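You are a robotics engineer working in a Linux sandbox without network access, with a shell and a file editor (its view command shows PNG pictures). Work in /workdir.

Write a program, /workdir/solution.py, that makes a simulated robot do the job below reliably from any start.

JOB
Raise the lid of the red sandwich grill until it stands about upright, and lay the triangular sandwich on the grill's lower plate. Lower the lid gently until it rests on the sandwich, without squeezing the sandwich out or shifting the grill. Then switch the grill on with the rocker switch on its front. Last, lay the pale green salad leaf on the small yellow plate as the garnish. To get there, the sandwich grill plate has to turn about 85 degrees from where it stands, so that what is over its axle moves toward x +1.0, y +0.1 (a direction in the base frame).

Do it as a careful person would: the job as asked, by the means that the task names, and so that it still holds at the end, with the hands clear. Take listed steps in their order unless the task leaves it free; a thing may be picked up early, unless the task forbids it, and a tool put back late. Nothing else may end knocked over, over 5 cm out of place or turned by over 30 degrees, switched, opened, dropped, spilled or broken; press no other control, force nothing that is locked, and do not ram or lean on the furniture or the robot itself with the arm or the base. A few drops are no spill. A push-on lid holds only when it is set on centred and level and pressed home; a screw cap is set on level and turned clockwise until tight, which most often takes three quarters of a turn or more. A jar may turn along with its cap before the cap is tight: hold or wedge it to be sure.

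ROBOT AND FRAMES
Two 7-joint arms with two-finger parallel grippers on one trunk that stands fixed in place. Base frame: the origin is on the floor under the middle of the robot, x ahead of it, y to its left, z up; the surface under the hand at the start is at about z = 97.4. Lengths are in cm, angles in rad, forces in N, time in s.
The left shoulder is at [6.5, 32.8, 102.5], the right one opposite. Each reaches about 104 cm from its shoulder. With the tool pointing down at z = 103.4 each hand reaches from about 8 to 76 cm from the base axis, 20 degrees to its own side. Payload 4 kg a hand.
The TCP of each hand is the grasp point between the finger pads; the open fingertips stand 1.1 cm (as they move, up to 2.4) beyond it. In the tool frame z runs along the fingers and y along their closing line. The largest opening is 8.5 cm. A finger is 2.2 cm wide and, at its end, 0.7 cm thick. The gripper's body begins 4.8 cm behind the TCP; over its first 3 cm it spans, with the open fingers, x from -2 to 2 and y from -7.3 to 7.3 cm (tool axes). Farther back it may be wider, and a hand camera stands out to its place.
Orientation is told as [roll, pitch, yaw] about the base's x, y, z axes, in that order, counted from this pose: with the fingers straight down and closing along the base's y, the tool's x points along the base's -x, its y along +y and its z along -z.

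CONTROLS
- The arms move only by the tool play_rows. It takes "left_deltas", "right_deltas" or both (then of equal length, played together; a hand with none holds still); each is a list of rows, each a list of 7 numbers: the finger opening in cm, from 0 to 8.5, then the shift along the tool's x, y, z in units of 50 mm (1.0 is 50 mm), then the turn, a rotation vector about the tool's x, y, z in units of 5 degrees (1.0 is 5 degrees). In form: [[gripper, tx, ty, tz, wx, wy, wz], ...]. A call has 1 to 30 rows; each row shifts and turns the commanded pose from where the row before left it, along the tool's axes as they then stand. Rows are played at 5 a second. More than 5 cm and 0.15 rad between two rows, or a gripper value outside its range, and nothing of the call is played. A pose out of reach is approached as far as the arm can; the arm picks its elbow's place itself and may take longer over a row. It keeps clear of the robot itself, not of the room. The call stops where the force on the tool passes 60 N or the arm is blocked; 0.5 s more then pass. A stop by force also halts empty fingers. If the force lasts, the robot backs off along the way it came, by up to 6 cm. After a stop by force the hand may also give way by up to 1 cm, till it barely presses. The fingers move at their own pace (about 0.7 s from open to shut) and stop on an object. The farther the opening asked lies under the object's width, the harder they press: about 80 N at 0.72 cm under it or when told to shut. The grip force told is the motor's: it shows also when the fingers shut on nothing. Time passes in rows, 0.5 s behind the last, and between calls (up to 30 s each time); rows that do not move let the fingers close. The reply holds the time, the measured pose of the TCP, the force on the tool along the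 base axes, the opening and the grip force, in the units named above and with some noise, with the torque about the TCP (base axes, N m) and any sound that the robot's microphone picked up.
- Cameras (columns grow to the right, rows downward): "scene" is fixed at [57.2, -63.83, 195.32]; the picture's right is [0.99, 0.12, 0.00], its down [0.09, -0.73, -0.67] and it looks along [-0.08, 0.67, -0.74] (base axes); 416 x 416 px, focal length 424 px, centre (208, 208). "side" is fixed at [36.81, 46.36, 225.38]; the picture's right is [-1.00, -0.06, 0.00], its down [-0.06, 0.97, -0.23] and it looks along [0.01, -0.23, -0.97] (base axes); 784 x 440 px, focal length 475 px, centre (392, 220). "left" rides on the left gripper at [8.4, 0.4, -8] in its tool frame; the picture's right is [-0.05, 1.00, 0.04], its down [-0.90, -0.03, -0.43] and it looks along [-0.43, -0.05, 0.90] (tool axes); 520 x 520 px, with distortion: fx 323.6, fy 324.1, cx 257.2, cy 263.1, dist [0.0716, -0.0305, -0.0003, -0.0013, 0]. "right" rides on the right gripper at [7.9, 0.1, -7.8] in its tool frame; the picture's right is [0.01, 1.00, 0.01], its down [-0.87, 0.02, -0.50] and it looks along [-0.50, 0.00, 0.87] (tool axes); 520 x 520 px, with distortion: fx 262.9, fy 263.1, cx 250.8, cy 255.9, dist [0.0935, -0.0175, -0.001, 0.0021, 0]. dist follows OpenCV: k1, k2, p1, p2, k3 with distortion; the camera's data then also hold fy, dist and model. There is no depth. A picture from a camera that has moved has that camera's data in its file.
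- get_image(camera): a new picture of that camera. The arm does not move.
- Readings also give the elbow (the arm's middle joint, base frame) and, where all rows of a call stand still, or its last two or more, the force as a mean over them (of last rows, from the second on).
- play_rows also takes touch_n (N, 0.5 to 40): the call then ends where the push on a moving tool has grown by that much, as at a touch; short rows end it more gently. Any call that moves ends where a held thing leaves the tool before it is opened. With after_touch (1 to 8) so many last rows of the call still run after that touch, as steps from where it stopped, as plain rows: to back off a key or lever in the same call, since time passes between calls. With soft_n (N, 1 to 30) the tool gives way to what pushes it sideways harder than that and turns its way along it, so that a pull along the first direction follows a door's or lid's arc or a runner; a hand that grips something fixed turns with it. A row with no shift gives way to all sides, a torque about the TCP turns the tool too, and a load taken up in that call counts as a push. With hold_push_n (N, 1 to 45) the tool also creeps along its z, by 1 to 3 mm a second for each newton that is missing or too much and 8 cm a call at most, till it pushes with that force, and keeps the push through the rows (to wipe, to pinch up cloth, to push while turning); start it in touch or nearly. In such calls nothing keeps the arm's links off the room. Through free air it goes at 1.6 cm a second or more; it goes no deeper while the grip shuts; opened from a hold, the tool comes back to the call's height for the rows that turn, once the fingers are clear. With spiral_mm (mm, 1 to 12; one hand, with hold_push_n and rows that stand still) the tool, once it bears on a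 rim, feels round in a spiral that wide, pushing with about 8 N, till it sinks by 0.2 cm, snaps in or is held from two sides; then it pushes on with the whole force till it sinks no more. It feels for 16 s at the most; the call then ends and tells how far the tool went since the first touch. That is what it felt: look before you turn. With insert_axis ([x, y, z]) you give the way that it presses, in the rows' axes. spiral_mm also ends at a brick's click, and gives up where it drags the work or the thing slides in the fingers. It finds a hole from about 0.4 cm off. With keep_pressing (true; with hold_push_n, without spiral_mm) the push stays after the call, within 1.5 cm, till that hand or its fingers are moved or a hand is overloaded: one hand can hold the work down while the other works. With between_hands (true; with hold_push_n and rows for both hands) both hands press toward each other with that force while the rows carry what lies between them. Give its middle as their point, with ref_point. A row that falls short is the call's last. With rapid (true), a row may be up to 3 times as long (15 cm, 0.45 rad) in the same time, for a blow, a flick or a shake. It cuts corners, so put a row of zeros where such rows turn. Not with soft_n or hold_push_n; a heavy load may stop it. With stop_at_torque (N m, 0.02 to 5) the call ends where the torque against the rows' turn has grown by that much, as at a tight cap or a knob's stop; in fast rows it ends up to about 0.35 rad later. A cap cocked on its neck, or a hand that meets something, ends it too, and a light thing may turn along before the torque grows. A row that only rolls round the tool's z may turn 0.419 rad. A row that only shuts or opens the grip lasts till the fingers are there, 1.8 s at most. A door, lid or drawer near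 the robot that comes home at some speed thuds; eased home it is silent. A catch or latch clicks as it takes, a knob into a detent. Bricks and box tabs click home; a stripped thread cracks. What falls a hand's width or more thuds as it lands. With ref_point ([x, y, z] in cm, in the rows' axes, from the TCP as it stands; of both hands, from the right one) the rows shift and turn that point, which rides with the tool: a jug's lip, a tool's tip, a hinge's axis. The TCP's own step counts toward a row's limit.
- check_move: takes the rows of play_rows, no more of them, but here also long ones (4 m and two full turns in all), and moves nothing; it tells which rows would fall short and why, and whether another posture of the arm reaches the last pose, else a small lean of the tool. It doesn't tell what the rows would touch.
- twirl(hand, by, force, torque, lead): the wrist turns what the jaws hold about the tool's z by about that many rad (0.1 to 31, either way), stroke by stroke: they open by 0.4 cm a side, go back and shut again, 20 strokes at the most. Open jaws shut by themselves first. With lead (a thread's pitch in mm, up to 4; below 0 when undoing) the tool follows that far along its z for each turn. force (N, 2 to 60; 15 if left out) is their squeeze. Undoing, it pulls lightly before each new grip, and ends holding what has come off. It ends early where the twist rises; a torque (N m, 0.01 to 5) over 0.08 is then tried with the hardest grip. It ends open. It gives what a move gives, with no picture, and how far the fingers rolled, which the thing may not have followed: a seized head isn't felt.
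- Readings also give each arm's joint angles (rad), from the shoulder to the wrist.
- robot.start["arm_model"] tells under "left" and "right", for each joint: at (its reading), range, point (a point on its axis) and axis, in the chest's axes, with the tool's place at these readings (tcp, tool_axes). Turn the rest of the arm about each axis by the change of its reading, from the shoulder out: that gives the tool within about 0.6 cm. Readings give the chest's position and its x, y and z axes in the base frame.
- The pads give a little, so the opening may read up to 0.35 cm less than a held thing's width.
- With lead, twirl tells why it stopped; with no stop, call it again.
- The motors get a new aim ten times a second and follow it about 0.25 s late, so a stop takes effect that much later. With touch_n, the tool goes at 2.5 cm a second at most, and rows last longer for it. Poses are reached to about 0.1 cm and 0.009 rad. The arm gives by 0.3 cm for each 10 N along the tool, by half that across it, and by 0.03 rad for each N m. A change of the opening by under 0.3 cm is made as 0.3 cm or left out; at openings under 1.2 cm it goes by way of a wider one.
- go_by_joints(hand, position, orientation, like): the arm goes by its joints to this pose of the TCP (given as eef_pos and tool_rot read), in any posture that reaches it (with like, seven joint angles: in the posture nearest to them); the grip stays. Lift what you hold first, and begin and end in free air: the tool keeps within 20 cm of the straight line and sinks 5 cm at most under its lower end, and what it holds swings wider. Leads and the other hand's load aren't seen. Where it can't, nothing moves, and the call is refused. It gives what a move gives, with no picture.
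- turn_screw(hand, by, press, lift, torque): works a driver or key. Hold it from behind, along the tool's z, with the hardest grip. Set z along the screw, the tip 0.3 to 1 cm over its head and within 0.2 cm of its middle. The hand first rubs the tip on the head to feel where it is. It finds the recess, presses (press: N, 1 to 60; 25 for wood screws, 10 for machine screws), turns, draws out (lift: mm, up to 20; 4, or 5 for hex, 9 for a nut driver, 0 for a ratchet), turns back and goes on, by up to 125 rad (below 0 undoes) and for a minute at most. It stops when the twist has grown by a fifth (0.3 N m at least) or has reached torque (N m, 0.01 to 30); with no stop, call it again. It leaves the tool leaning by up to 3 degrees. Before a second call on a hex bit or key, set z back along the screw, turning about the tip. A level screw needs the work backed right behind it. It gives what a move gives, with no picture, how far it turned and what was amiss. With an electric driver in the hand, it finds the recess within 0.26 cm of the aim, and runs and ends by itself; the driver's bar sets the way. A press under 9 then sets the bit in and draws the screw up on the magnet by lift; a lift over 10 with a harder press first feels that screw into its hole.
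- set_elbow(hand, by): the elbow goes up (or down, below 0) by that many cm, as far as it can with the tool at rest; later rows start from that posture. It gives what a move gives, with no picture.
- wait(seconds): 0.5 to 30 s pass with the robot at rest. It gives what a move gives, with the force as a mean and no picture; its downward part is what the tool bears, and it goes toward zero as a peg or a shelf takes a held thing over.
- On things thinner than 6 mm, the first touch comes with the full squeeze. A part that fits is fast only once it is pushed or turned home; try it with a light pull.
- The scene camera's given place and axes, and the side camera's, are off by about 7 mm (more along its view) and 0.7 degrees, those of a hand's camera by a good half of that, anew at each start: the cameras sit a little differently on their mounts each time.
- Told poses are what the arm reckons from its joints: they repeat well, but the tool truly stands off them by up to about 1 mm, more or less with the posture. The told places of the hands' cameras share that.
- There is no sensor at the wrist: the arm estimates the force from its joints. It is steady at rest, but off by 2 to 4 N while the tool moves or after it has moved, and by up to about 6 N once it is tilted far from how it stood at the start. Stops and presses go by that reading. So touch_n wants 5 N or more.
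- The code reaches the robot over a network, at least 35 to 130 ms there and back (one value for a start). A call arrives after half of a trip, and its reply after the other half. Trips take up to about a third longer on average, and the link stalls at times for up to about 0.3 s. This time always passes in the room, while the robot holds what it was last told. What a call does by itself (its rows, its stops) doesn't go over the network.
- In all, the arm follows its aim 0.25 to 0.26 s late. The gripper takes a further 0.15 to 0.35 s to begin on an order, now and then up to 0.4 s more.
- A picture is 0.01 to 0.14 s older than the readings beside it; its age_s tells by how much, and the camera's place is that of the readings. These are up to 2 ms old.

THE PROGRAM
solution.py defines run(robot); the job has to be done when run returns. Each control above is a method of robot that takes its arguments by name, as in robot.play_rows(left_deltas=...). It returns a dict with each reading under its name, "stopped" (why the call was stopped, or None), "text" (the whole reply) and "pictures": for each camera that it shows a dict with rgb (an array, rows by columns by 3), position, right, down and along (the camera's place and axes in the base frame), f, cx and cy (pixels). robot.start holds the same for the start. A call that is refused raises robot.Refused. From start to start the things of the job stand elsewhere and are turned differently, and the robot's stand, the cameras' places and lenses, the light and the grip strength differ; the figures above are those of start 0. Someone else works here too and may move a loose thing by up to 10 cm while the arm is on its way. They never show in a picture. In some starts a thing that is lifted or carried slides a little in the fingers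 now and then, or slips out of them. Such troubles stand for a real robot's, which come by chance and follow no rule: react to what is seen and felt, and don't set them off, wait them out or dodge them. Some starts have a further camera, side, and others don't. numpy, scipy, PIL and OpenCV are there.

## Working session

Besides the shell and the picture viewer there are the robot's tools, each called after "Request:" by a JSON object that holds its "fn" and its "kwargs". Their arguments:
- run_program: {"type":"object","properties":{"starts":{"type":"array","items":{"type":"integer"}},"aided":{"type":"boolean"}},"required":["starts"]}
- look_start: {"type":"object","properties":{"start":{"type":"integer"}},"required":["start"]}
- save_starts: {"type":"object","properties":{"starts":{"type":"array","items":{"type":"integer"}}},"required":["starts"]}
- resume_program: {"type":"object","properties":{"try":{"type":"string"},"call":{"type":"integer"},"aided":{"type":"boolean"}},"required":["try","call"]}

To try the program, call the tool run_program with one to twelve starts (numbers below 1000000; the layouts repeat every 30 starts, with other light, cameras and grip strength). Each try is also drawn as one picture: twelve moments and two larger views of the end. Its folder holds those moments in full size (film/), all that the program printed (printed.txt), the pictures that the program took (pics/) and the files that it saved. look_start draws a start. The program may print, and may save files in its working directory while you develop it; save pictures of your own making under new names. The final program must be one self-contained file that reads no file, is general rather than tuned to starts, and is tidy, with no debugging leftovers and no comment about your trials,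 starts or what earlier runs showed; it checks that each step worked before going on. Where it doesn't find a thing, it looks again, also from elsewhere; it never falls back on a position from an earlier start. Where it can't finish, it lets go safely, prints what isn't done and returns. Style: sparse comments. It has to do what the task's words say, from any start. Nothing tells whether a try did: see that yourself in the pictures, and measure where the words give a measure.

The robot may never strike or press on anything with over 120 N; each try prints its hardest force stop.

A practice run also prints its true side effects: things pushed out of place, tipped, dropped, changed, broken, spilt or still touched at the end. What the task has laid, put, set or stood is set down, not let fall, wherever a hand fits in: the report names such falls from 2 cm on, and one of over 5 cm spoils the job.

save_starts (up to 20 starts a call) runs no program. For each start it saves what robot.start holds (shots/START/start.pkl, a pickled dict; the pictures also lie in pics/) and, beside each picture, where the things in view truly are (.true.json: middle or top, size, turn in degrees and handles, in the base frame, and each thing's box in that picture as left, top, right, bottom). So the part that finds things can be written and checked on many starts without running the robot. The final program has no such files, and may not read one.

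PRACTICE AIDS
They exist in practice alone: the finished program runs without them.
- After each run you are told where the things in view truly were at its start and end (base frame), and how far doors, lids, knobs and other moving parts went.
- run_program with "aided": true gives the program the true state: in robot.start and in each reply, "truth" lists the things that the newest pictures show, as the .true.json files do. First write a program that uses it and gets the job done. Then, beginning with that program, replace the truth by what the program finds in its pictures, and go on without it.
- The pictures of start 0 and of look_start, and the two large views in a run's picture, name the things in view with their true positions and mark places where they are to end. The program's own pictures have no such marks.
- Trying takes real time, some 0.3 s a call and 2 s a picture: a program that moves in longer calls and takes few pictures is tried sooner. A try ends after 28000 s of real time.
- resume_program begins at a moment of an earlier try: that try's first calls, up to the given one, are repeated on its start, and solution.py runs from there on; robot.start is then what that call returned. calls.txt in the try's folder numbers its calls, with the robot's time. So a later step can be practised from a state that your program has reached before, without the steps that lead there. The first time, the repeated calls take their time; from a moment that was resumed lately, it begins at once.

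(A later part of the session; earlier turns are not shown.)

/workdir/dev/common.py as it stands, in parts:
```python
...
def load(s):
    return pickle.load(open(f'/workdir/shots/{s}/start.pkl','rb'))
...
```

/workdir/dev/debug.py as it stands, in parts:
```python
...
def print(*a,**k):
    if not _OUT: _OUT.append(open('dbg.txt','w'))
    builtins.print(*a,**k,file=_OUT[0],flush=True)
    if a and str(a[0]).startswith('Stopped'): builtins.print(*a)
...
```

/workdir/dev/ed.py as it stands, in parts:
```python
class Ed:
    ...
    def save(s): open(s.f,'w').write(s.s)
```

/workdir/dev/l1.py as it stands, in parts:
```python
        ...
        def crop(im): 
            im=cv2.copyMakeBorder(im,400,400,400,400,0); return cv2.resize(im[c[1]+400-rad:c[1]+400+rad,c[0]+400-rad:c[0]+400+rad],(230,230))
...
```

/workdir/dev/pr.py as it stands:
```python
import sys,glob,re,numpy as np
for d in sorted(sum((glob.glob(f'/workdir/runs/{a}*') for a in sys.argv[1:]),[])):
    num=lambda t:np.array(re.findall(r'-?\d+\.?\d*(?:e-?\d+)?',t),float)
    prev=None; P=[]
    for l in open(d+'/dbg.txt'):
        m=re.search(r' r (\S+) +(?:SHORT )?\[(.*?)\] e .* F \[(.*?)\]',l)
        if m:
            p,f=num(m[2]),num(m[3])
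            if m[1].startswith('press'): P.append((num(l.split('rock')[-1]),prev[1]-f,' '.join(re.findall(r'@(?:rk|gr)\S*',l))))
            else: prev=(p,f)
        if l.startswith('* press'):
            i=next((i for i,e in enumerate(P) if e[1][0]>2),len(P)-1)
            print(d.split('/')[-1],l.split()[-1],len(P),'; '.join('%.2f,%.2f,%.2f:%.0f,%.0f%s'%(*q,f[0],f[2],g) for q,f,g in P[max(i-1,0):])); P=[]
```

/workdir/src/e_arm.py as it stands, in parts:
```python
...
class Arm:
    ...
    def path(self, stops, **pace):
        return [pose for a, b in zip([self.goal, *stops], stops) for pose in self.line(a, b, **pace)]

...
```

Request:
{"fn": "run_program", "kwargs": {"starts": [49,50,51,53,55,56,57,67], "aided": true}}

```text
start 49: the program ran to its end; ended at 236 s after 133 calls; force stops 0; side effects: none; picture: runs/025_start49/film.png
truly, at the start (base frame, cm): sandwich grill plate middle [65.6, 9.1, 105.9], turned to -0.0 degrees (shut 0.0, open 100.0); sandwich middle [37.4, 38.6, 98.4], turned 2.0 degrees; endive leaf middle [45.1, -3.6, 96.8], turned 133.0 degrees; used plate middle [40.2, -27.6, 97.1], turned -164.0 degrees; rice cup middle [37.6, -45.0, 100.5], turned -91.0 degrees; rice cooker heat dial middle [53.8, -31.2, 101.5], turned to 210.0 degrees (shut 210.0, open 0.0); toaster oven temperature dial middle [55.1, 42.9, 116.4], turned to 0.0 degrees (shut 0.0, open 270.0); toaster oven timer dial middle [55.1, 42.9, 105.9], turned to 0.0 degrees (shut 0.0, open 270.0); rice cooker lid middle [67.6, -31.2, 118.8], turned -90.0 degrees; rice cooker middle [67.6, -31.2, 106.1], turned -90.0 degrees; popping corn cup middle [54.3, -60.6, 100.5], turned -43.0 degrees; can cupboard drawer middle [50.2, 26.6, 80.7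], slid to 0.0 (shut 0.0, open 43.2); toaster oven door middle [56.7, 66.2, 111.2], turned to -0.0 degrees (shut 0.0, open 88.0); sandwich grill middle [68.0, 9.0, 99.6], turned -90.0 degrees; bread roll middle [43.4, 75.7, 98.5]
truly, at the end (base frame, cm): sandwich grill plate middle [66.5, 9.1, 109.1], turned to 12.7 degrees (shut 0.0, open 100.0); sandwich middle [64.9, 7.6, 104.3]; sandwich grill switch middle [53.5, -2.6, 98.9], turned to 7.0 degrees (shut -7.0, open 7.0); endive leaf middle [40.2, -27.4, 97.6], turned 42.0 degrees; used plate middle [40.2, -27.6, 97.1], turned -164.0 degrees; toaster oven temperature dial middle [55.1, 42.9, 116.4], turned to 0.0 degrees (shut 0.0, open 270.0); rice cooker heat dial middle [53.8, -31.2, 101.5], turned to 210.0 degrees (shut 210.0, open 0.0); rice cup middle [37.6, -45.0, 100.5], turned -91.0 degrees; toaster oven timer dial middle [55.1, 42.9, 105.9], turned to 0.0 degrees (shut 0.0, open 270.0); rice cooker lid middle [67.6, -31.2, 118.8], turned -90.0 degrees; rice cooker middle [67.6, -31.2, 106.1], turned -90.0 degrees; popping corn cup middle [54.3, -60.6, 100.5], turned -43.0 degrees; toaster oven door middle [56.7, 66.2, 111.2], turned to -0.0 degrees (shut 0.0, open 88.0); sandwich grill middle [68.1, 9.1, 99.6], turned -90.0 degrees; can cupboard drawer middle [50.2, 26.6, 80.7], slid to 0.0 (shut 0.0, open 43.2)
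truly, parts that move: sandwich grill plate turns from 0 (shut) to 100 (open) degrees: -0 at the start, -0 to 100 on the way, 12.7 at the end; rice cooker heat dial turns from 210 (shut) to 0 (open) degrees: 210 at the start, 210 to 210 on the way, 210 at the end; toaster oven temperature dial turns from 0 (shut) to 270 (open) degrees: 0 at the start, 0 to 0 on the way, 0 at the end; toaster oven timer dial turns from 0 (shut) to 270 (open) degrees: 0 at the start, 0 to 0 on the way, 0 at the end; can cupboard drawer slides from 0 (shut) to 432 (open) mm: 0 at the start, 0 to 0 on the way, 0 at the end; toaster oven door turns from 0 (shut) to 88 (open) degrees: -0 at the start, -0 to -0 on the way, -0 at the end; sandwich grill switch turns from -7 (shut) to 7 (open) degrees: -7 at the start, -7 to 7 on the way, 7 at the end

start 50: the program ran to its end; ended at 357 s after 226 calls; force stops 0; side effects: none; picture: runs/025_start50/film.png
truly, at the start (base frame, cm): sandwich grill plate middle [66.5, 11.3, 105.6], turned to -0.0 degrees (shut 0.0, open 100.0); sandwich middle [45.1, 33.4, 98.3], turned 69.0 degrees; sandwich grill switch middle [54.5, -0.1, 98.8], turned to -7.0 degrees (shut -7.0, open 7.0); endive leaf middle [39.7, 4.8, 96.6], turned -150.0 degrees; used plate middle [38.9, -22.4, 96.9], turned -168.0 degrees; rice cup middle [43.9, -43.3, 100.4], turned -31.0 degrees; rice cooker heat dial middle [54.6, -28.3, 101.3], turned to 210.0 degrees (shut 210.0, open 0.0); toaster oven temperature dial middle [56.4, 44.6, 116.0], turned to 0.0 degrees (shut 0.0, open 270.0); toaster oven timer dial middle [56.4, 44.6, 105.7], turned to 0.0 degrees (shut 0.0, open 270.0); popping corn cup middle [57.4, -48.7, 100.4], turned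 -134.0 degrees; rice cooker lid middle [68.2, -28.4, 118.4], turned -91.0 degrees; rice cooker middle [68.2, -28.4, 105.8], turned -91.0 degrees; can cupboard drawer middle [51.5, 28.7, 80.8], slid to 0.0 (shut 0.0, open 42.6); toaster oven door middle [58.2, 67.6, 110.9], turned to -0.0 degrees (shut 0.0, open 88.0); sandwich grill middle [68.9, 11.2, 99.4], turned -91.0 degrees
truly, at the end (base frame, cm): sandwich grill plate middle [68.5, 12.4, 108.5], turned to 11.5 degrees (shut 0.0, open 100.0); sandwich middle [66.4, 10.3, 104.0]; sandwich grill switch middle [56.1, 0.6, 98.8], turned to -7.0 degrees (shut -7.0, open 7.0); endive leaf middle [39.7, 4.8, 96.6], turned -150.0 degrees; used plate middle [38.9, -22.4, 96.9], turned -168.0 degrees; toaster oven temperature dial middle [56.4, 44.6, 116.0], turned to 0.0 degrees (shut 0.0, open 270.0); rice cup middle [43.9, -43.3, 100.4], turned -31.0 degrees; rice cooker heat dial middle [54.6, -28.3, 101.3], turned to 210.0 degrees (shut 210.0, open 0.0); toaster oven timer dial middle [56.4, 44.6, 105.7], turned to 0.0 degrees (shut 0.0, open 270.0); rice cooker lid middle [68.2, -28.4, 118.4], turned -91.0 degrees; popping corn cup middle [57.4, -48.7, 100.4], turned -134.0 degrees; rice cooker middle [68.2, -28.4, 105.8], turned -91.0 degrees; sandwich grill middle [70.1, 12.4, 99.4], turned -89.0 degrees; can cupboard drawer middle [51.5, 28.7, 80.8], slid to 0.0 (shut 0.0, open 42.6); toaster oven door middle [58.2, 67.6, 110.9], turned to -0.0 degrees (shut 0.0, open 88.0)
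truly, parts that move: sandwich grill plate turns from 0 (shut) to 100 (open) degrees: -0 at the start, -0 to 100 on the way, 11.5 at the end; sandwich grill switch turns from -7 (shut) to 7 (open) degrees: -7 at the start, -7 to -4.8 on the way, -7 at the end; rice cooker heat dial turns from 210 (shut) to 0 (open) degrees: 210 at the start, 210 to 210 on the way, 210 at the end; toaster oven temperature dial turns from 0 (shut) to 270 (open) degrees: 0 at the start, 0 to 0 on the way, 0 at the end; toaster oven timer dial turns from 0 (shut) to 270 (open) degrees: 0 at the start, 0 to 0 on the way, 0 at the end; can cupboard drawer slides from 0 (shut) to 426 (open) mm: 0 at the start, 0 to 0 on the way, 0 at the end; toaster oven door turns from 0 (shut) to 88 (open) degrees: -0 at the start, -0 to -0 on the way, -0 at the end
Stopped: the grill's lamp did not come on. Not done: switching the grill on, laying the leaf on the plate.

start 51: the program ran to its end; ended at 227 s after 129 calls; force stops 0; side effects: none; picture: runs/025_start51/film.png
truly, at the start (base frame, cm): sandwich grill plate middle [66.4, 5.9, 105.9], turned to -0.0 degrees (shut 0.0, open 100.0); sandwich middle [40.1, 11.9, 98.4], turned 16.0 degrees; sandwich grill switch middle [54.3, -5.7, 99.0], turned to -7.0 degrees (shut -7.0, open 7.0); endive leaf middle [39.8, -2.7, 96.8], turned -138.0 degrees; used plate middle [40.3, -29.5, 97.1], turned 19.0 degrees; toaster oven temperature dial middle [55.9, 39.6, 116.4], turned to 0.0 degrees (shut 0.0, open 270.0); rice cooker heat dial middle [54.6, -34.3, 101.6], turned to 210.0 degrees (shut 210.0, open 0.0); toaster oven timer dial middle [55.9, 39.6, 106.0], turned to 0.0 degrees (shut 0.0, open 270.0); rice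 cup middle [42.5, -49.3, 100.6], turned -66.0 degrees; rice cooker lid middle [68.4, -34.4, 118.8], turned -90.0 degrees; rice cooker middle [68.4, -34.4, 106.1], turned -90.0 degrees; bread roll middle [40.5, 62.6, 98.5]; toaster oven door middle [57.5, 63.0, 111.2], turned to -0.0 degrees (shut 0.0, open 88.0); can cupboard drawer middle [51.0, 23.4, 80.7], slid to 0.0 (shut 0.0, open 43.2); sandwich grill middle [68.8, 5.9, 99.6], turned -90.0 degrees
truly, at the end (base frame, cm): sandwich grill plate middle [67.3, 5.9, 109.1], turned to 12.7 degrees (shut 0.0, open 100.0); sandwich middle [66.2, 4.5, 104.3]; sandwich grill switch middle [54.3, -5.7, 99.0], turned to 7.0 degrees (shut -7.0, open 7.0); endive leaf middle [40.3, -29.8, 97.6], turned -152.0 degrees; used plate middle [40.3, -29.5, 97.1], turned 19.0 degrees; toaster oven temperature dial middle [55.9, 39.6, 116.4], turned to 0.0 degrees (shut 0.0, open 270.0); toaster oven timer dial middle [55.9, 39.6, 106.0], turned to 0.0 degrees (shut 0.0, open 270.0); rice cooker heat dial middle [54.6, -34.3, 101.6], turned to 210.0 degrees (shut 210.0, open 0.0); rice cup middle [42.5, -49.3, 100.6], turned -66.0 degrees; rice cooker lid middle [68.4, -34.4, 118.8], turned -90.0 degrees; rice cooker middle [68.4, -34.4, 106.1], turned -90.0 degrees; popping corn cup middle [47.5, -60.2, 100.6], turned -44.0 degrees; toaster oven door middle [57.5, 63.0, 111.2], turned to -0.0 degrees (shut 0.0, open 88.0); bread roll middle [40.6, 62.5, 98.9], turned -87.0 degrees; can cupboard drawer middle [51.0, 23.4, 80.7], slid to 0.0 (shut 0.0, open 43.2); sandwich grill middle [68.9, 5.9, 99.6], turned -90.0 degrees
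truly, parts that move: sandwich grill plate turns from 0 (shut) to 100 (open) degrees: -0 at the start, -0 to 100 on the way, 12.7 at the end; sandwich grill switch turns from -7 (shut) to 7 (open) degrees: -7 at the start, -7 to 7 on the way, 7 at the end; toaster oven temperature dial turns from 0 (shut) to 270 (open) degrees: 0 at the start, 0 to 0 on the way, 0 at the end; rice cooker heat dial turns from 210 (shut) to 0 (open) degrees: 210 at the start, 210 to 210 on the way, 210 at the end; toaster oven timer dial turns from 0 (shut) to 270 (open) degrees: 0 at the start, 0 to 0 on the way, 0 at the end; toaster oven door turns from 0 (shut) to 88 (open) degrees: -0 at the start, -0 to -0 on the way, -0 at the end; can cupboard drawer slides from 0 (shut) to 432 (open) mm: 0 at the start, 0 to 0 on the way, 0 at the end

start 53: the program ran to its end; ended at 245 s after 132 calls; force stops 0; side effects: none; picture: runs/025_start53/film.png
truly, at the start (base frame, cm): sandwich grill plate middle [69.5, 21.1, 106.6], turned to -0.0 degrees (shut 0.0, open 100.0); sandwich middle [50.6, 45.8, 99.1], turned 76.0 degrees; sandwich grill switch middle [58.6, 8.5, 99.7], turned to -7.0 degrees (shut -7.0, open 7.0); endive leaf middle [45.0, 9.6, 97.4], turned -116.0 degrees; used plate middle [44.4, -13.6, 97.8], turned -48.0 degrees; rice cup middle [47.9, -30.0, 101.3], turned -62.0 degrees; toaster oven temperature dial middle [56.1, 53.6, 117.0], turned to 0.0 degrees (shut 0.0, open 270.0); toaster oven timer dial middle [56.1, 53.6, 106.6], turned to 0.0 degrees (shut 0.0, open 270.0); rice cooker heat dial middle [61.5, -19.8, 102.2], turned to 210.0 degrees (shut 210.0, open 0.0); can cupboard drawer middle [52.7, 37.0, 81.5], slid to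 0.0 (shut 0.0, open 42.9); popping corn cup middle [69.2, -45.8, 101.3], turned -68.0 degrees; sandwich grill middle [71.9, 21.3, 100.3], turned -85.0 degrees; rice cooker lid middle [75.1, -18.6, 119.4], turned -85.0 degrees; rice cooker middle [75.1, -18.6, 106.8], turned -85.0 degrees
truly, at the end (base frame, cm): sandwich grill plate middle [70.4, 21.2, 109.7], turned to 12.6 degrees (shut 0.0, open 100.0); sandwich middle [69.7, 20.0, 105.0]; sandwich grill switch middle [58.6, 8.5, 99.7], turned to 7.0 degrees (shut -7.0, open 7.0); endive leaf middle [44.4, -13.7, 98.2], turned -130.0 degrees; used plate middle [44.4, -13.6, 97.8], turned -48.0 degrees; rice cup middle [47.9, -30.0, 101.3], turned -62.0 degrees; toaster oven temperature dial middle [56.1, 53.6, 117.0], turned to 0.0 degrees (shut 0.0, open 270.0); rice cooker heat dial middle [61.5, -19.8, 102.2], turned to 210.0 degrees (shut 210.0, open 0.0); toaster oven timer dial middle [56.1, 53.6, 106.6], turned to 0.0 degrees (shut 0.0, open 270.0); rice cooker lid middle [75.1, -18.6, 119.4], turned -85.0 degrees; sandwich grill middle [71.9, 21.3, 100.3], turned -85.0 degrees; popping corn cup middle [69.2, -45.8, 101.3], turned -68.0 degrees; rice cooker middle [75.1, -18.6, 106.8], turned -85.0 degrees; can cupboard drawer middle [52.7, 37.0, 81.5], slid to 0.0 (shut 0.0, open 42.9)
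truly, parts that move: sandwich grill plate turns from 0 (shut) to 100 (open) degrees: -0 at the start, -0 to 100 on the way, 12.6 at the end; sandwich grill switch turns from -7 (shut) to 7 (open) degrees: -7 at the start, -7 to 7 on the way, 7 at the end; toaster oven temperature dial turns from 0 (shut) to 270 (open) degrees: 0 at the start, 0 to 0 on the way, 0 at the end; toaster oven timer dial turns from 0 (shut) to 270 (open) degrees: 0 at the start, 0 to 0 on the way, 0 at the end; rice cooker heat dial turns from 210 (shut) to 0 (open) degrees: 210 at the start, 210 to 210 on the way, 210 at the end; can cupboard drawer slides from 0 (shut) to 429 (open) mm: 0 at the start, 0 to 0 on the way, 0 at the end; toaster oven door turns from 0 (shut) to 88 (open) degrees: -0 at the start, -0 to -0 on the way, -0 at the end

start 55: the program ran to its end; ended at 349 s after 226 calls; force stops 0; side effects: none; picture: runs/025_start55/film.png
truly, at the start (base frame, cm): sandwich grill plate middle [71.3, 14.8, 106.8], turned to -0.0 degrees (shut 0.0, open 100.0); sandwich middle [42.1, 44.9, 99.3], turned 157.0 degrees; sandwich grill switch middle [59.9, 2.3, 99.8], turned to -7.0 degrees (shut -7.0, open 7.0); endive leaf middle [38.6, 19.2, 97.6], turned -113.0 degrees; used plate middle [51.5, -22.6, 97.9], turned -175.0 degrees; rice cup middle [51.1, -41.2, 101.4], turned -51.0 degrees; toaster oven temperature dial middle [58.6, 48.1, 117.4], turned to 0.0 degrees (shut 0.0, open 270.0); toaster oven timer dial middle [58.6, 48.1, 106.8], turned to 0.0 degrees (shut 0.0, open 270.0); rice cooker heat dial middle [62.0, -26.4, 102.4], turned to 210.0 degrees (shut 210.0, open 0.0); popping corn cup middle [66.2, -49.0, 101.4], turned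 -94.0 degrees; can cupboard drawer middle [54.7, 31.4, 81.4], slid to 0.0 (shut 0.0, open 43.5); rice cooker lid middle [75.9, -25.6, 119.8], turned -87.0 degrees; rice cooker middle [75.9, -25.6, 107.0], turned -87.0 degrees; sandwich grill middle [73.8, 14.9, 100.4], turned -87.0 degrees; toaster oven door middle [58.8, 71.6, 112.2], turned to -0.0 degrees (shut 0.0, open 88.0)
truly, at the end (base frame, cm): sandwich grill plate middle [72.4, 15.6, 109.9], turned to 12.2 degrees (shut 0.0, open 100.0); sandwich middle [70.9, 15.6, 105.2]; sandwich grill switch middle [60.3, 2.9, 99.8], turned to -7.0 degrees (shut -7.0, open 7.0); endive leaf middle [38.6, 19.2, 97.6], turned -113.0 degrees; used plate middle [51.5, -22.6, 97.9], turned -175.0 degrees; rice cup middle [51.1, -41.2, 101.4], turned -51.0 degrees; toaster oven temperature dial middle [58.6, 48.1, 117.4], turned to 0.0 degrees (shut 0.0, open 270.0); rice cooker heat dial middle [62.0, -26.4, 102.4], turned to 210.0 degrees (shut 210.0, open 0.0); toaster oven timer dial middle [58.6, 48.1, 106.8], turned to 0.0 degrees (shut 0.0, open 270.0); rice cooker lid middle [75.9, -25.6, 119.8], turned -87.0 degrees; popping corn cup middle [66.2, -49.0, 101.4], turned -94.0 degrees; rice cooker middle [75.9, -25.6, 107.0], turned -87.0 degrees; can cupboard drawer middle [54.7, 31.4, 81.4], slid to 0.0 (shut 0.0, open 43.5); sandwich grill middle [74.0, 15.7, 100.4], turned -86.0 degrees
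truly, parts that move: sandwich grill plate turns from 0 (shut) to 100 (open) degrees: -0 at the start, -0 to 100 on the way, 12.2 at the end; sandwich grill switch turns from -7 (shut) to 7 (open) degrees: -7 at the start, -7 to -5.6 on the way, -7 at the end; toaster oven temperature dial turns from 0 (shut) to 270 (open) degrees: 0 at the start, 0 to 0 on the way, 0 at the end; toaster oven timer dial turns from 0 (shut) to 270 (open) degrees: 0 at the start, 0 to 0 on the way, 0 at the end; rice cooker heat dial turns from 210 (shut) to 0 (open) degrees: 210 at the start, 210 to 210 on the way, 210 at the end; can cupboard drawer slides from 0 (shut) to 435 (open) mm: 0 at the start, 0 to 0 on the way, 0 at the end; toaster oven door turns from 0 (shut) to 88 (open) degrees: -0 at the start, -0 to -0 on the way, -0 at the end
Stopped: the grill's lamp did not come on. Not done: switching the grill on, laying the leaf on the plate.

start 56: the program ran to its end; ended at 227 s after 128 calls; force stops 0; side effects: none; picture: runs/025_start56/film.png
truly, at the start (base frame, cm): sandwich grill plate middle [65.0, 5.2, 106.5], turned to -0.0 degrees (shut 0.0, open 100.0); sandwich middle [38.1, 28.0, 99.0], turned -92.0 degrees; sandwich grill switch middle [52.6, -6.1, 99.6], turned to -7.0 degrees (shut -7.0, open 7.0); endive leaf middle [40.6, 0.7, 97.4], turned 79.0 degrees; used plate middle [36.4, -25.0, 97.7], turned -116.0 degrees; rice cooker heat dial middle [52.2, -34.7, 102.2], turned to 210.0 degrees (shut 210.0, open 0.0); rice cup middle [43.4, -46.8, 101.2], turned -77.0 degrees; toaster oven temperature dial middle [55.4, 39.3, 117.1], turned to 0.0 degrees (shut 0.0, open 270.0); toaster oven timer dial middle [55.4, 39.3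, 106.6], turned to 0.0 degrees (shut 0.0, open 270.0); rice cooker lid middle [66.0, -35.1, 119.5], turned -92.0 degrees; rice cooker middle [66.0, -35.1, 106.7], turned -92.0 degrees; toaster oven door middle [57.6, 62.6, 111.9], turned to -0.0 degrees (shut 0.0, open 88.0); can cupboard drawer middle [50.1, 23.1, 81.3], slid to 0.0 (shut 0.0, open 43.3); bread roll middle [39.0, 67.1, 99.1]; popping corn cup middle [49.2, -66.1, 101.2], turned -61.0 degrees; sandwich grill middle [67.5, 5.1, 100.2], turned -92.0 degrees
truly, at the end (base frame, cm): sandwich grill plate middle [65.9, 5.2, 109.6], turned to 12.2 degrees (shut 0.0, open 100.0); sandwich middle [63.3, 4.3, 105.0]; sandwich grill switch middle [52.6, -6.1, 99.6], turned to 7.0 degrees (shut -7.0, open 7.0); endive leaf middle [36.4, -24.8, 98.2], turned 33.0 degrees; used plate middle [36.4, -25.0, 97.7], turned -116.0 degrees; toaster oven temperature dial middle [55.4, 39.3, 117.1], turned to 0.0 degrees (shut 0.0, open 270.0); rice cooker heat dial middle [52.2, -34.7, 102.2], turned to 210.0 degrees (shut 210.0, open 0.0); toaster oven timer dial middle [55.4, 39.3, 106.6], turned to 0.0 degrees (shut 0.0, open 270.0); rice cup middle [43.4, -46.8, 101.2], turned -77.0 degrees; rice cooker lid middle [66.0, -35.1, 119.5], turned -92.0 degrees; rice cooker middle [66.0, -35.1, 106.7], turned -92.0 degrees; toaster oven door middle [57.6, 62.6, 111.9], turned to -0.0 degrees (shut 0.0, open 88.0); can cupboard drawer middle [50.1, 23.1, 81.3], slid to 0.0 (shut 0.0, open 43.3); popping corn cup middle [49.2, -66.1, 101.2], turned -61.0 degrees; bread roll middle [39.1, 67.0, 99.5], turned -35.0 degrees; sandwich grill middle [67.5, 5.1, 100.2], turned -92.0 degrees
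truly, parts that move: sandwich grill plate turns from 0 (shut) to 100 (open) degrees: -0 at the start, -0 to 100 on the way, 12.2 at the end; sandwich grill switch turns from -7 (shut) to 7 (open) degrees: -7 at the start, -7 to 7 on the way, 7 at the end; rice cooker heat dial turns from 210 (shut) to 0 (open) degrees: 210 at the start, 210 to 210 on the way, 210 at the end; toaster oven temperature dial turns from 0 (shut) to 270 (open) degrees: 0 at the start, 0 to 0 on the way, 0 at the end; toaster oven timer dial turns from 0 (shut) to 270 (open) degrees: 0 at the start, 0 to 0 on the way, 0 at the end; toaster oven door turns from 0 (shut) to 88 (open) degrees: -0 at the start, -0 to -0 on the way, -0 at the end; can cupboard drawer slides from 0 (shut) to 433 (open) mm: 0 at the start, 0 to 0 on the way, 0 at the end

start 57: the program ran to its end; ended at 252 s after 134 calls; force stops 0; side effects: none; picture: runs/025_start57/film.png
truly, at the start (base frame, cm): sandwich grill plate middle [66.1, 6.6, 97.2], turned to -0.0 degrees (shut 0.0, open 100.0); sandwich middle [37.8, 7.4, 90.4], turned 79.0 degrees; sandwich grill switch middle [54.9, -3.9, 90.9], turned to -7.0 degrees (shut -7.0, open 7.0); endive leaf middle [41.0, -6.7, 88.9], turned -46.0 degrees; used plate middle [40.4, -27.6, 89.2], turned -85.0 degrees; toaster oven temperature dial middle [56.7, 37.6, 106.9], turned to 0.0 degrees (shut 0.0, open 270.0); rice cup middle [38.8, -45.7, 92.4], turned -138.0 degrees; toaster oven timer dial middle [56.7, 37.6, 97.3], turned to 0.0 degrees (shut 0.0, open 270.0); rice cooker heat dial middle [55.0, -30.0, 93.3], turned to 210.0 degrees (shut 210.0, open 0.0); rice cooker lid middle [67.6, -30.1, 109.1], turned -91.0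 degrees; popping corn cup middle [53.4, -50.5, 92.4], turned -131.0 degrees; bread roll middle [39.1, 58.6, 90.5]; toaster oven door middle [58.3, 58.9, 102.1], turned to -0.0 degrees (shut 0.0, open 88.0); rice cooker middle [67.7, -30.1, 97.4], turned -91.0 degrees; can cupboard drawer middle [52.1, 22.7, 74.2], slid to 0.0 (shut 0.0, open 39.5)
truly, at the end (base frame, cm): sandwich grill plate middle [66.8, 6.6, 100.0], turned to 11.9 degrees (shut 0.0, open 100.0); sandwich middle [65.4, 7.8, 95.7]; sandwich grill switch middle [54.9, -3.9, 90.9], turned to 7.0 degrees (shut -7.0, open 7.0); endive leaf middle [40.5, -28.2, 89.6], turned 180.0 degrees; used plate middle [40.4, -27.6, 89.2], turned -85.0 degrees; toaster oven timer dial middle [56.7, 37.6, 97.3], turned to 0.0 degrees (shut 0.0, open 270.0); rice cooker lid middle [67.6, -30.1, 109.1], turned -91.0 degrees; rice cooker heat dial middle [55.0, -30.0, 93.3], turned to 210.0 degrees (shut 210.0, open 0.0); rice cup middle [38.8, -45.7, 92.4], turned -138.0 degrees; popping corn cup middle [53.4, -50.5, 92.4], turned -131.0 degrees; rice cooker middle [67.7, -30.1, 97.4], turned -91.0 degrees; toaster oven door middle [58.3, 58.9, 102.1], turned to -0.0 degrees (shut 0.0, open 88.0)
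truly, parts that move: sandwich grill plate turns from 0 (shut) to 100 (open) degrees: -0 at the start, -0 to 100 on the way, 11.9 at the end; sandwich grill switch turns from -7 (shut) to 7 (open) degrees: -7 at the start, -7 to 7 on the way, 7 at the end; toaster oven temperature dial turns from 0 (shut) to 270 (open) degrees: 0 at the start, 0 to 0 on the way, 0 at the end; toaster oven timer dial turns from 0 (shut) to 270 (open) degrees: 0 at the start, 0 to 0 on the way, 0 at the end; rice cooker heat dial turns from 210 (shut) to 0 (open) degrees: 210 at the start, 210 to 210 on the way, 210 at the end; toaster oven door turns from 0 (shut) to 88 (open) degrees: -0 at the start, -0 to -0 on the way, -0 at the end; can cupboard drawer slides from 0 (shut) to 395 (open) mm: 0 at the start, 0 to 0 on the way, 0 at the end; pan cupboard drawer slides from 0 (shut) to 395 (open) mm: 0 at the start, 0 to 0 on the way, 0 at the end

start 67: the program ran to its end; ended at 315 s after 168 calls; force stops 0; side effects: none; picture: runs/025_start67/film.png
truly, at the start (base frame, cm): sandwich grill plate middle [66.1, 9.9, 93.9], turned to -0.0 degrees (shut 0.0, open 100.0); sandwich middle [46.1, 45.3, 87.3], turned -126.0 degrees; sandwich grill switch middle [54.8, 0.3, 87.8], turned to -7.0 degrees (shut -7.0, open 7.0); endive leaf middle [46.4, 11.3, 85.8], turned 101.0 degrees; used plate middle [39.7, -19.5, 86.0], turned -84.0 degrees; toaster oven temperature dial middle [58.5, 40.4, 103.2], turned to 0.0 degrees (shut 0.0, open 270.0); rice cup middle [44.1, -34.1, 89.2], turned -113.0 degrees; toaster oven timer dial middle [58.5, 40.4, 93.9], turned to 0.0 degrees (shut 0.0, open 270.0); rice cooker heat dial middle [53.6, -25.1, 90.0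], turned to 210.0 degrees (shut 210.0, open 0.0); popping corn cup middle [52.4, -41.7, 89.2], turned -37.0 degrees; rice cooker lid middle [65.8, -25.8, 105.4], turned -93.0 degrees; rice cooker middle [65.8, -25.8, 94.1], turned -93.0 degrees; bread roll middle [44.0, 61.5, 87.3]; toaster oven door middle [61.1, 61.0, 98.6], turned to -0.0 degrees (shut 0.0, open 88.0); popcorn bowl middle [52.9, -64.4, 89.2], turned -109.0 degrees; can cupboard drawer middle [53.3, 26.2, 71.5], slid to 0.0 (shut 0.0, open 38.4)
truly, at the end (base frame, cm): sandwich grill plate middle [66.9, 9.9, 96.5], turned to 11.6 degrees (shut 0.0, open 100.0); sandwich middle [65.8, 11.2, 92.4]; sandwich grill switch middle [55.0, 0.2, 87.7], turned to 7.0 degrees (shut -7.0, open 7.0); endive leaf middle [39.9, -19.2, 86.4], turned 26.0 degrees; used plate middle [39.7, -19.5, 86.0], turned -84.0 degrees; toaster oven temperature dial middle [58.5, 40.4, 103.2], turned to 0.0 degrees (shut 0.0, open 270.0); rice cooker lid middle [65.8, -25.8, 105.4], turned -93.0 degrees; rice cup middle [44.1, -34.1, 89.2], turned -113.0 degrees; rice cooker heat dial middle [53.6, -25.1, 90.0], turned to 210.0 degrees (shut 210.0, open 0.0); toaster oven timer dial middle [58.5, 40.4, 93.9], turned to 0.0 degrees (shut 0.0, open 270.0); popping corn cup middle [52.4, -41.7, 89.2], turned -37.0 degrees; rice cooker middle [65.8, -25.8, 94.1], turned -93.0 degrees
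truly, parts that move: sandwich grill plate turns from 0 (shut) to 100 (open) degrees: -0 at the start, -0 to 100 on the way, 11.6 at the end; sandwich grill switch turns from -7 (shut) to 7 (open) degrees: -7 at the start, -7 to 7 on the way, 7 at the end; toaster oven temperature dial turns from 0 (shut) to 270 (open) degrees: 0 at the start, 0 to 0 on the way, 0 at the end; toaster oven timer dial turns from 0 (shut) to 270 (open) degrees: 0 at the start, 0 to 0 on the way, 0 at the end; rice cooker heat dial turns from 210 (shut) to 0 (open) degrees: 210 at the start, 210 to 210 on the way, 210 at the end; toaster oven door turns from 0 (shut) to 88 (open) degrees: -0 at the start, -0 to -0 on the way, -0 at the end; can cupboard drawer slides from 0 (shut) to 384 (open) mm: 0 at the start, 0 to 0 on the way, 0 at the end; pan cupboard drawer slides from 0 (shut) to 384 (open) mm: 0 at the start, 0 to 0 on the way, 0 at the end
```

```bash
cd /workdir; python3 dev/sm.py 025 | sed -E 's/<[0-9]+:(press|switch_on)[^>]*@sw[^>]*>//g; s/<([0-9]+):(press|switch_on)<[a-z_<]*@/<\1@/g' | cut -c1-900; python3 dev/pr.py 025
```

```text
025_start49 no-sa g[ 0.02 -0.04 -0.02] yaw0.1 k0.3 m0.99 H0,0,42,90 top97 bar0.6[0.6,1.0] J sa:t10h2w182 sa:t20h-1w179 sa:t20h-5w175 w6.65/4.5 H0,0,42,90 top66 bar0.3[-0.6,0.4] L52 pr:t40h10w150 PT4 L255 le:t40h43w223 
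    F ['10@47:swing<rais', '10@129:swing<let_', '9@130:swing<let_'] qmax [2.3 0.7 2.5 2.2 1.9 1.5 2.1] q6min -0.0
025_start50 g[-0.06  0.09  0.02] yaw0.3 k-0.1 m0.99 H0,0,42,90 top97 bar0.5[0.1,0.9] J sa:t20h69w249 w6.42/4.7 H0,0,42,90 top66 bar0.8[-0.6,1.1] L44 pr:t40h10w150 <182@gr[69.1,11.3,99.4](-90.0,0)> PF14 L34 pr:t55h50w190 BRACE <221@gr[69.3,11.4,99.4](-90.0,0)> <222@lid12.1> <222@gr[69.5,11.5,99.4](-89.0,0)>  <223@gr[69.6,11.7,99.4](-89.0,0)> <224@gr[69.8,11.9,99.4](-89.0,0)> <224@sandwichgrillcord[89.9,0.2,100.1](None,None)> PF21  <226@gr[69.4,11.7,99.4](-90.0,0)> L22 pr:t55h50w190 BRACE <270@gr[69.6,11.7,99.4](-90.0,0)> <272@gr[69.8,11.9,99.4](-89.0,0)> <274@gr[70.0,12.0,99.4](-89.0,0)> PF20 <276@gr[69.8,12.0,99.4](-89.0,0)> 
   !288 r travel<look<look_at_grill< SHORT right hand out of reach, approached as far as the arm can: row 3 (row 3: joint 1, 5 at its end (1 is at the shoulder); short by 1.
    
   !290 r travel<unwind<look<look_at SHORT right hand out of reach, approached as far as the arm can: row 2 (row 2: the arm can't take that pose from this posture; short by 
    J L29 pr:t55h51w191 BRACE <332@gr[70.0,12.1,99.4](-89.0,0)> <333@gr[70.2,12.2,99.4](-89.0,0)> <334@lid11.6> <336@gr[70.4,12.4,99.4](-88.0,0)> <337@gr[70.5,12.6,99.4](-88.0,0)> PF21  <339@gr[70.1,12.4,99.4](-89.0,0)> L30 
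   Stopped: the grill's lamp did not come on. Not done: switching the grill on, laying the leaf on the plate. 
    F ['22@221:press<swit', '21@337:press<swit', '21@274:press<swit'] qmax [3.1 0.8 2.7 2.3 3.  1.6 2.7] q6min -1.4
025_start51 g[-0.12  0.    0.03] yaw0.1 k-0.6 m0.98 H0,0,42,90 top97 bar0.5[0.1,0.9] J sa:t20h16w196 w6.84/3.6 H0,0,42,90 top66 bar0.9[-0.3,1.3] L39 pr:t40h10w150 PT4 L248 le:t20h-48w132 
    F ['9@127:swing<let_', '9@47:swing<rais', '8@126:swing<let_'] qmax [2.3 0.8 2.4 2.1 2.  1.6 1.8] q6min 0.1
025_start53 g[-0.12 -0.08  0.05] yaw-0.1 k0.1 m0.98 H0,0,42,90 top97 bar0.7[0.1,1.0] w8.48/0.2 sa:t40h76w256 sa:t20h73w253 w6.76/4.4 J H0,0,42,90 top66 bar0.5[-0.4,0.6] L42 pr:t45h15w155 PT3 L233 le:t10h-26w334 
    F ['11@132:swing<let_', '11@134:swing<let_', '11@136:swing<let_'] qmax [2.5 0.9 2.6 2.  2.  1.7 2.3] q6min 0.2
025_start55 no-sa g[0.08 0.01 0.13] yaw-0.2 k0.5 m0.99 H0,0,42,90 top97 bar0.8[-0.2,0.8] sa:t20h-24w156 w6.96/4.1 H0,0,42,90 top66 bar0.1[-0.5,0.4] L29 pr:t45h13w153 PF10 <183@gr[74.0,15.0,100.4](-86.0,0)> L35 pr:t45h13w153 BRACE <220@gr[74.2,15.1,100.4](-85.0,0)>  <221@gr[74.4,15.3,100.4](-85.0,0)> <222@gr[74.5,15.5,100.4](-84.0,0)>  <223@sandwichgrillcord[95.9,5.3,101.2](None,None)> PF22  <225@gr[74.1,15.3,100.4](-86.0,0)> L35 pr:t45h13w153 BRACE <262@gr[73.9,15.3,100.4](-86.0,0)> <269@gr[74.1,15.3,100.4](-86.0,0)> <272@gr[74.3,15.5,100.4](-85.0,0)> <274@lid11.6> <274@gr[74.4,15.7,100.4](-85.0,0)>  PF18  <277@gr[74.1,15.5,100.4](-86.0,0)> L31 pr:t45h13w153 <312:grip<take_bar<stea@gr[73.9,15.5,100.4](-86.0,0)> BRACE <322@gr[74.1,15.5,100.4](-86.0,0)> <324@gr[74.2,15.7,100.4](-86.0,0)> <327@gr[74.4,15.9,100.4](-85.0,0)>  PF19  <330@gr[74.0,15.7,100.4](-86.0,0)> L26 
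   Stopped: the grill's lamp did not come on. Not done: switching the grill on, laying the leaf on the plate. 
    F ['23@223:press<swit', '19@328:press<swit', '19@222:press<swit'] qmax [2.2 0.7 2.6 2.  1.8 1.6 2. ] q6min 0.1
025_start56 g[-0.08 -0.08  0.19] yaw0.1 k-0.0 m0.98 H0,0,42,90 top97 bar0.9[0.9,1.6] sa:t20h-92w88 w6.64/4.3 H0,0,42,90 top66 bar0.7[-0.2,0.9] L68 pr:t50h48w148 PT6 L246 le:t20h-11w349 
    F ['11@61:swing<rais', '9@60:swing<rais', '9@58:swing<rais'] qmax [0.7 0.7 1.1 2.3 1.9 1.7 2. ] q6min 0.5
025_start57 g[-0.05  0.06 -0.16] yaw0.0 k-0.5 m0.98 H0,0,42,90 top97 bar0.5[-0.3,0.8] sa:t20h-101w79 no-sa sa:t20h-104w76 w5.9/4.8 H0,0,42,90 top66 bar0.7[-0.5,1.0] L27 pr:t50h49w119 PT4 L251 J le:t20h44w224 
    F ['8@48:swing<rais', '7@50:swing<rais', '7@49:swing<rais'] qmax [1.6 0.8 2.4 2.3 2.6 1.6 2.4] q6min -1.6
025_start67 no-sa g[ 0.12 -0.07 -0.1 ] yaw-0.2 k-0.1 m0.99 H0,0,35,90 top97 bar0.5[-0.3,1.0] sa:t20h54w234 w5.79/3.5 J H0,0,35,90 top66 bar0.2[-0.5,0.4] L52 pr:t55h16w136 PF12 L59 pr:t55h16w136 
   !208 r travel<switch_on<_run_code SHORT right hand out of reach, approached as far as the arm can: row 4 (row 4: joint 6, 7 at its end (1 is at the shoulder); short by 1.
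    J BRACE PT14 L241 J le:t30h11w11 
    F ['15@131:swing<let_', '14@246:press<swit', '13@132:swing<let_'] qmax [1.8 1.4 2.5 2.3 2.5 2.1 3.1] q6min -0.5
025_start49 True 7 -0.48,-0.06,-0.60:2,0@rk-6.5; -0.41,-0.06,-0.59:3,-1@rk-5.6; -0.33,-0.05,-0.63:3,-0@rk7.0
025_start50 False 10 -0.55,0.06,-0.62:1,1; -0.49,0.07,-0.63:3,0; -0.48,0.06,-0.63:5,0; -0.47,0.06,-0.64:6,-0@rk-6.5; -0.41,0.05,-0.63:10,-1; -0.40,0.05,-0.61:11,-2; -0.40,0.04,-0.58:14,-4@rk-6.0 @gr[69.1,11.3,99.4](-90.0,0)
025_start50 False 19 -0.56,0.09,-0.58:1,0; -0.52,0.10,-0.59:3,-0; -0.49,0.08,-0.61:4,-1; -0.46,0.07,-0.63:7,-1; -0.46,0.09,-0.62:9,-2; -0.46,0.08,-0.62:11,-3; -0.45,0.08,-0.62:15,-4@rk-6.4; -0.36,0.10,-0.61:17,-4; -0.40,0.11,-0.64:18,-3; -0.38,0.14,-0.62:21,-4@gr[69.3,11.4,99.4](-90.0,0); -0.42,0.21,-0.62:19,-3@gr[69.5,11.5,99.4](-89.0,0); -0.37,0.17,-0.61:20,-4@gr[69.6,11.7,99.4](-89.0,0); -0.42,0.25,-0.63:20,-2; -0.38,0.15,-0.61:20,-3@gr[69.8,11.9,99.4](-89.0,0)
025_start50 False 17 -0.46,0.13,-0.42:2,-0; -0.44,0.13,-0.42:3,-0; -0.38,0.14,-0.43:5,-1; -0.42,0.13,-0.43:6,-1; -0.41,0.12,-0.44:9,-2; -0.38,0.15,-0.43:10,-3@gr[69.6,11.7,99.4](-90.0,0); -0.42,0.16,-0.41:11,-5; -0.40,0.09,-0.42:12,-6; -0.35,0.12,-0.44:15,-7@rk-6.3 @gr[69.8,11.9,99.4](-89.0,0); -0.40,0.16,-0.44:15,-6; -0.38,0.17,-0.45:16,-5; -0.39,0.11,-0.46:19,-8@gr[70.0,12.0,99.4](-89.0,0); -0.36,0.09,-0.46:19,-4
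025_start50 False 19 -0.51,0.13,-0.73:2,1; -0.44,0.12,-0.70:4,1; -0.43,0.13,-0.70:4,1; -0.37,0.12,-0.72:5,0; -0.41,0.12,-0.68:6,-0; -0.38,0.12,-0.68:7,-1; -0.47,0.13,-0.69:8,-1; -0.39,0.16,-0.69:8,-0@gr[70.0,12.1,99.4](-89.0,0); -0.47,0.16,-0.70:12,-1@rk-6.4; -0.41,0.21,-0.69:14,-1@gr[70.2,12.2,99.4](-89.0,0); -0.39,0.16,-0.70:13,-2; -0.42,0.17,-0.68:15,-4; -0.40,0.19,-0.69:18,-4@gr[70.4,12.4,99.4](-88.0,0); -0.38,0.11,-0.68:18,-5; -0.39,0.13,-0.71:19,-6@rk-4.8 @gr[70.5,12.6,99.4](-88.0,0)
025_start51 True 7 -0.59,-0.08,-0.73:2,1; -0.51,-0.03,-0.76:4,-0@rk-6.0; -0.48,-0.03,-0.75:4,0; -0.32,-0.03,-0.82:3,3@rk7.0
025_start53 True 7 -0.47,0.02,-0.58:1,-0; -0.42,0.01,-0.63:2,0@rk-5.7; -0.26,0.00,-0.62:3,0@rk7.0
025_start55 False 11 -0.46,0.12,-0.68:0,-2; -0.42,0.12,-0.68:2,-2; -0.41,0.10,-0.69:4,-2; -0.40,0.10,-0.69:6,-2; -0.34,0.08,-0.65:7,-2; -0.32,0.08,-0.58:9,-4@rk-6.5; -0.30,0.11,-0.56:10,-4
025_start55 False 20 -0.45,0.14,-0.57:1,-1; -0.41,0.14,-0.56:2,-0; -0.36,0.11,-0.49:5,-1; -0.36,0.11,-0.49:5,-1; -0.36,0.11,-0.49:7,-1; -0.32,0.21,-0.49:11,-2; -0.37,0.21,-0.50:13,-3@rk-6.5; -0.29,0.22,-0.50:17,-4; -0.31,0.26,-0.49:19,-4; -0.28,0.25,-0.51:18,-4@gr[74.2,15.1,100.4](-85.0,0); -0.36,0.19,-0.55:19,-4@gr[74.4,15.3,100.4](-85.0,0); -0.29,0.24,-0.53:19,-5; -0.34,0.18,-0.52:20,-4@gr[74.5,15.5,100.4](-84.0,0); -0.32,0.20,-0.55:24,-6@rk-6.0
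025_start55 False 20 -0.36,-0.16,-0.41:2,-1; -0.32,-0.17,-0.46:4,-1; -0.30,-0.17,-0.47:6,-2; -0.33,-0.17,-0.48:7,-2; -0.29,-0.18,-0.48:7,-1; -0.35,-0.19,-0.48:9,-0@gr[74.1,15.3,100.4](-86.0,0); -0.29,-0.17,-0.48:11,-1; -0.37,-0.15,-0.46:14,-1@rk-6.4; -0.31,-0.09,-0.51:16,-2@gr[74.3,15.5,100.4](-85.0,0); -0.28,-0.16,-0.48:16,-2; -0.33,-0.13,-0.45:17,-2@gr[74.4,15.7,100.4](-85.0,0); -0.32,-0.13,-0.47:17,-2; -0.30,-0.05,-0.46:18,-1
025_start55 False 19 -0.36,-0.41,-0.66:0,0; -0.33,-0.41,-0.66:2,0; -0.31,-0.40,-0.66:5,-0; -0.35,-0.36,-0.68:6,-1; -0.33,-0.35,-0.67:8,-0; -0.30,-0.44,-0.64:8,-1@gr[74.1,15.5,100.4](-86.0,0); -0.35,-0.39,-0.65:10,-2@rk-6.4; -0.32,-0.35,-0.65:13,-4@gr[74.2,15.7,100.4](-86.0,0); -0.33,-0.35,-0.66:13,-2; -0.30,-0.34,-0.66:15,-2; -0.27,-0.31,-0.64:16,-4@gr[74.4,15.9,100.4](-85.0,0); -0.31,-0.30,-0.66:18,-3; -0.33,-0.39,-0.67:19,-6@rk-5.6
025_start56 True 8 -0.52,-0.13,-0.81:2,-1; -0.49,-0.13,-0.83:4,-3@rk-6.0; -0.31,-0.09,-0.88:2,-2@rk7.0
025_start57 True 6 -0.35,0.14,-0.59:1,0@rk-2.8; -0.24,0.10,-0.59:2,0@rk7.0
025_start67 False 9 -0.35,-0.02,-0.57:2,-0; -0.32,-0.03,-0.57:3,0; -0.30,-0.03,-0.57:5,-0; -0.28,-0.00,-0.59:8,-2@rk-6.4; -0.28,-0.01,-0.59:9,-2; -0.29,-0.04,-0.56:12,-2
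025_start67 True 11 -0.41,-0.05,-0.40:2,0; -0.37,-0.06,-0.41:3,0; -0.35,-0.07,-0.42:6,1; -0.35,-0.06,-0.42:8,1; -0.34,-0.06,-0.43:10,0@rk-6.4; -0.33,-0.06,-0.43:13,-1; -0.06,-0.07,-0.46:11,-0@rk7.0
```

```bash
cd /workdir; ls -t dev | head -30; cat dev/mk.sh; cat dev/pr.py; python3 - <<'E'
import sys; sys.path.insert(0,'dev')
import pickle
L=pickle.load(open('runs/025_start55/log.pkl','rb'))
for i,e in enumerate(L[:18]): print(i,e['who'])
print(L[16]['truth']['sandwich grill switch'])
E
grep -n "get_image" runs/025_start55/calls.txt | sed -n 12,18p; grep -n "get_image" runs/025_start50/calls.txt | sed -n 12,18p
```

```text
smoke.py
c5.py
c6.py
sm.py
pr.py
c3.py
debug.py
x_rock2.py
c4.py
ed.py
c2.py
x_rock.py
lg.sh
p1.py
l1.py
x_leaf.py
ov.py
ds.py
mk.sh
w2.py
x_sw.py
c1.py
w1.py
f1.py
v3.py
s2.py
s1.py
g3.py
shape.pkl
g2.py
#!/bin/bash
cd /workdir; cat src/[a-z]_*.py > solution.py; [ "$1" = d ] && cat dev/debug.py >> solution.py; python3 -c "import solution" && wc -l solution.py
import sys,glob,re,numpy as np
for d in sorted(sum((glob.glob(f'/workdir/runs/{a}*') for a in sys.argv[1:]),[])):
    num=lambda t:np.array(re.findall(r'-?\d+\.?\d*(?:e-?\d+)?',t),float)
    prev=None; P=[]
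    for l in open(d+'/dbg.txt'):
        m=re.search(r' r (\S+) +(?:SHORT )?\[(.*?)\] e .* F \[(.*?)\]',l)
        if m:
            p,f=num(m[2]),num(m[3])
            if m[1].startswith('press'): P.append((num(l.split('rock')[-1]),prev[1]-f,' '.join(re.findall(r'@(?:rk|gr)\S*',l))))
            else: prev=(p,f)
        if l.startswith('* press'):
            i=next((i for i,e in enumerate(P) if e[1][0]>2),len(P)-1)
            print(d.split('/')[-1],l.split()[-1],len(P),'; '.join('%.2f,%.2f,%.2f:%.0f,%.0f%s'%(*q,f[0],f[2],g) for q,f,g in P[max(i-1,0):])); P=[]
0 look<find_grill<_run_code<
1 look<find_grill<_run_code<
2 look<find_grill<_run_code<
3 look<look_at_grill<find_gr
4 look<look_at_grill<find_gr
5 look<look_at_grill<check_g
6 look<find<load_sandwich<_r
7 pick<load_sandwich<_run_co
8 pick<load_sandwich<_run_co
9 carry<load_sandwich<_run_c
10 look<look_at_grill<check_g
11 look<look_at_grill<check_g
12 look<look_at_grill<check_g
13 look<look_at_grill<change_
14 look<look_at_grill<change_
15 look<look_at_grill<lamp_gl
16 look<look_at_grill<lamp_gl
17 look<look_at_grill<check_g
{'name': 'sandwich grill switch', 'centre': [60.2, 2.2, 99.8], 'handles': [[60.0, 2.2, 99.1]], 'moves': 'turns', 'axis': [0.07, -1.0, 0.0], 'pivot': [60.4, 2.2, 99.8], 'now': -7.0, 'shut_open': [-7.0, 7.0]}
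74:74 140.3 s get_image
77:77 148.4 s get_image
79:79 154.1 s get_image
81:81 157.6 s get_image
83:83 161.0 s get_image
103:103 186.4 s get_image
105:105 188.8 s get_image
76:76 143.9 s get_image
79:79 151.4 s get_image
81:81 156.9 s get_image
83:83 160.2 s get_image
85:85 163.7 s get_image
104:104 186.7 s get_image
106:106 188.7 s get_image
```

```bash
cd /workdir; python3 -c "
from PIL import Image
a=[Image.open(f'runs/024_start47/pics/{n}_right.png').crop((165,235,285,335)).resize((600,500),Image.BICUBIC).point(lambda v:min(255,int(255*(v/255)**0.7))) for n in ('108','119')]
s=Image.new('RGB',(1200,500))
for i,x in enumerate(a): s.paste(x,(600*i,0))
s.save('pics/s.png')"
```

```text
(no output)
```

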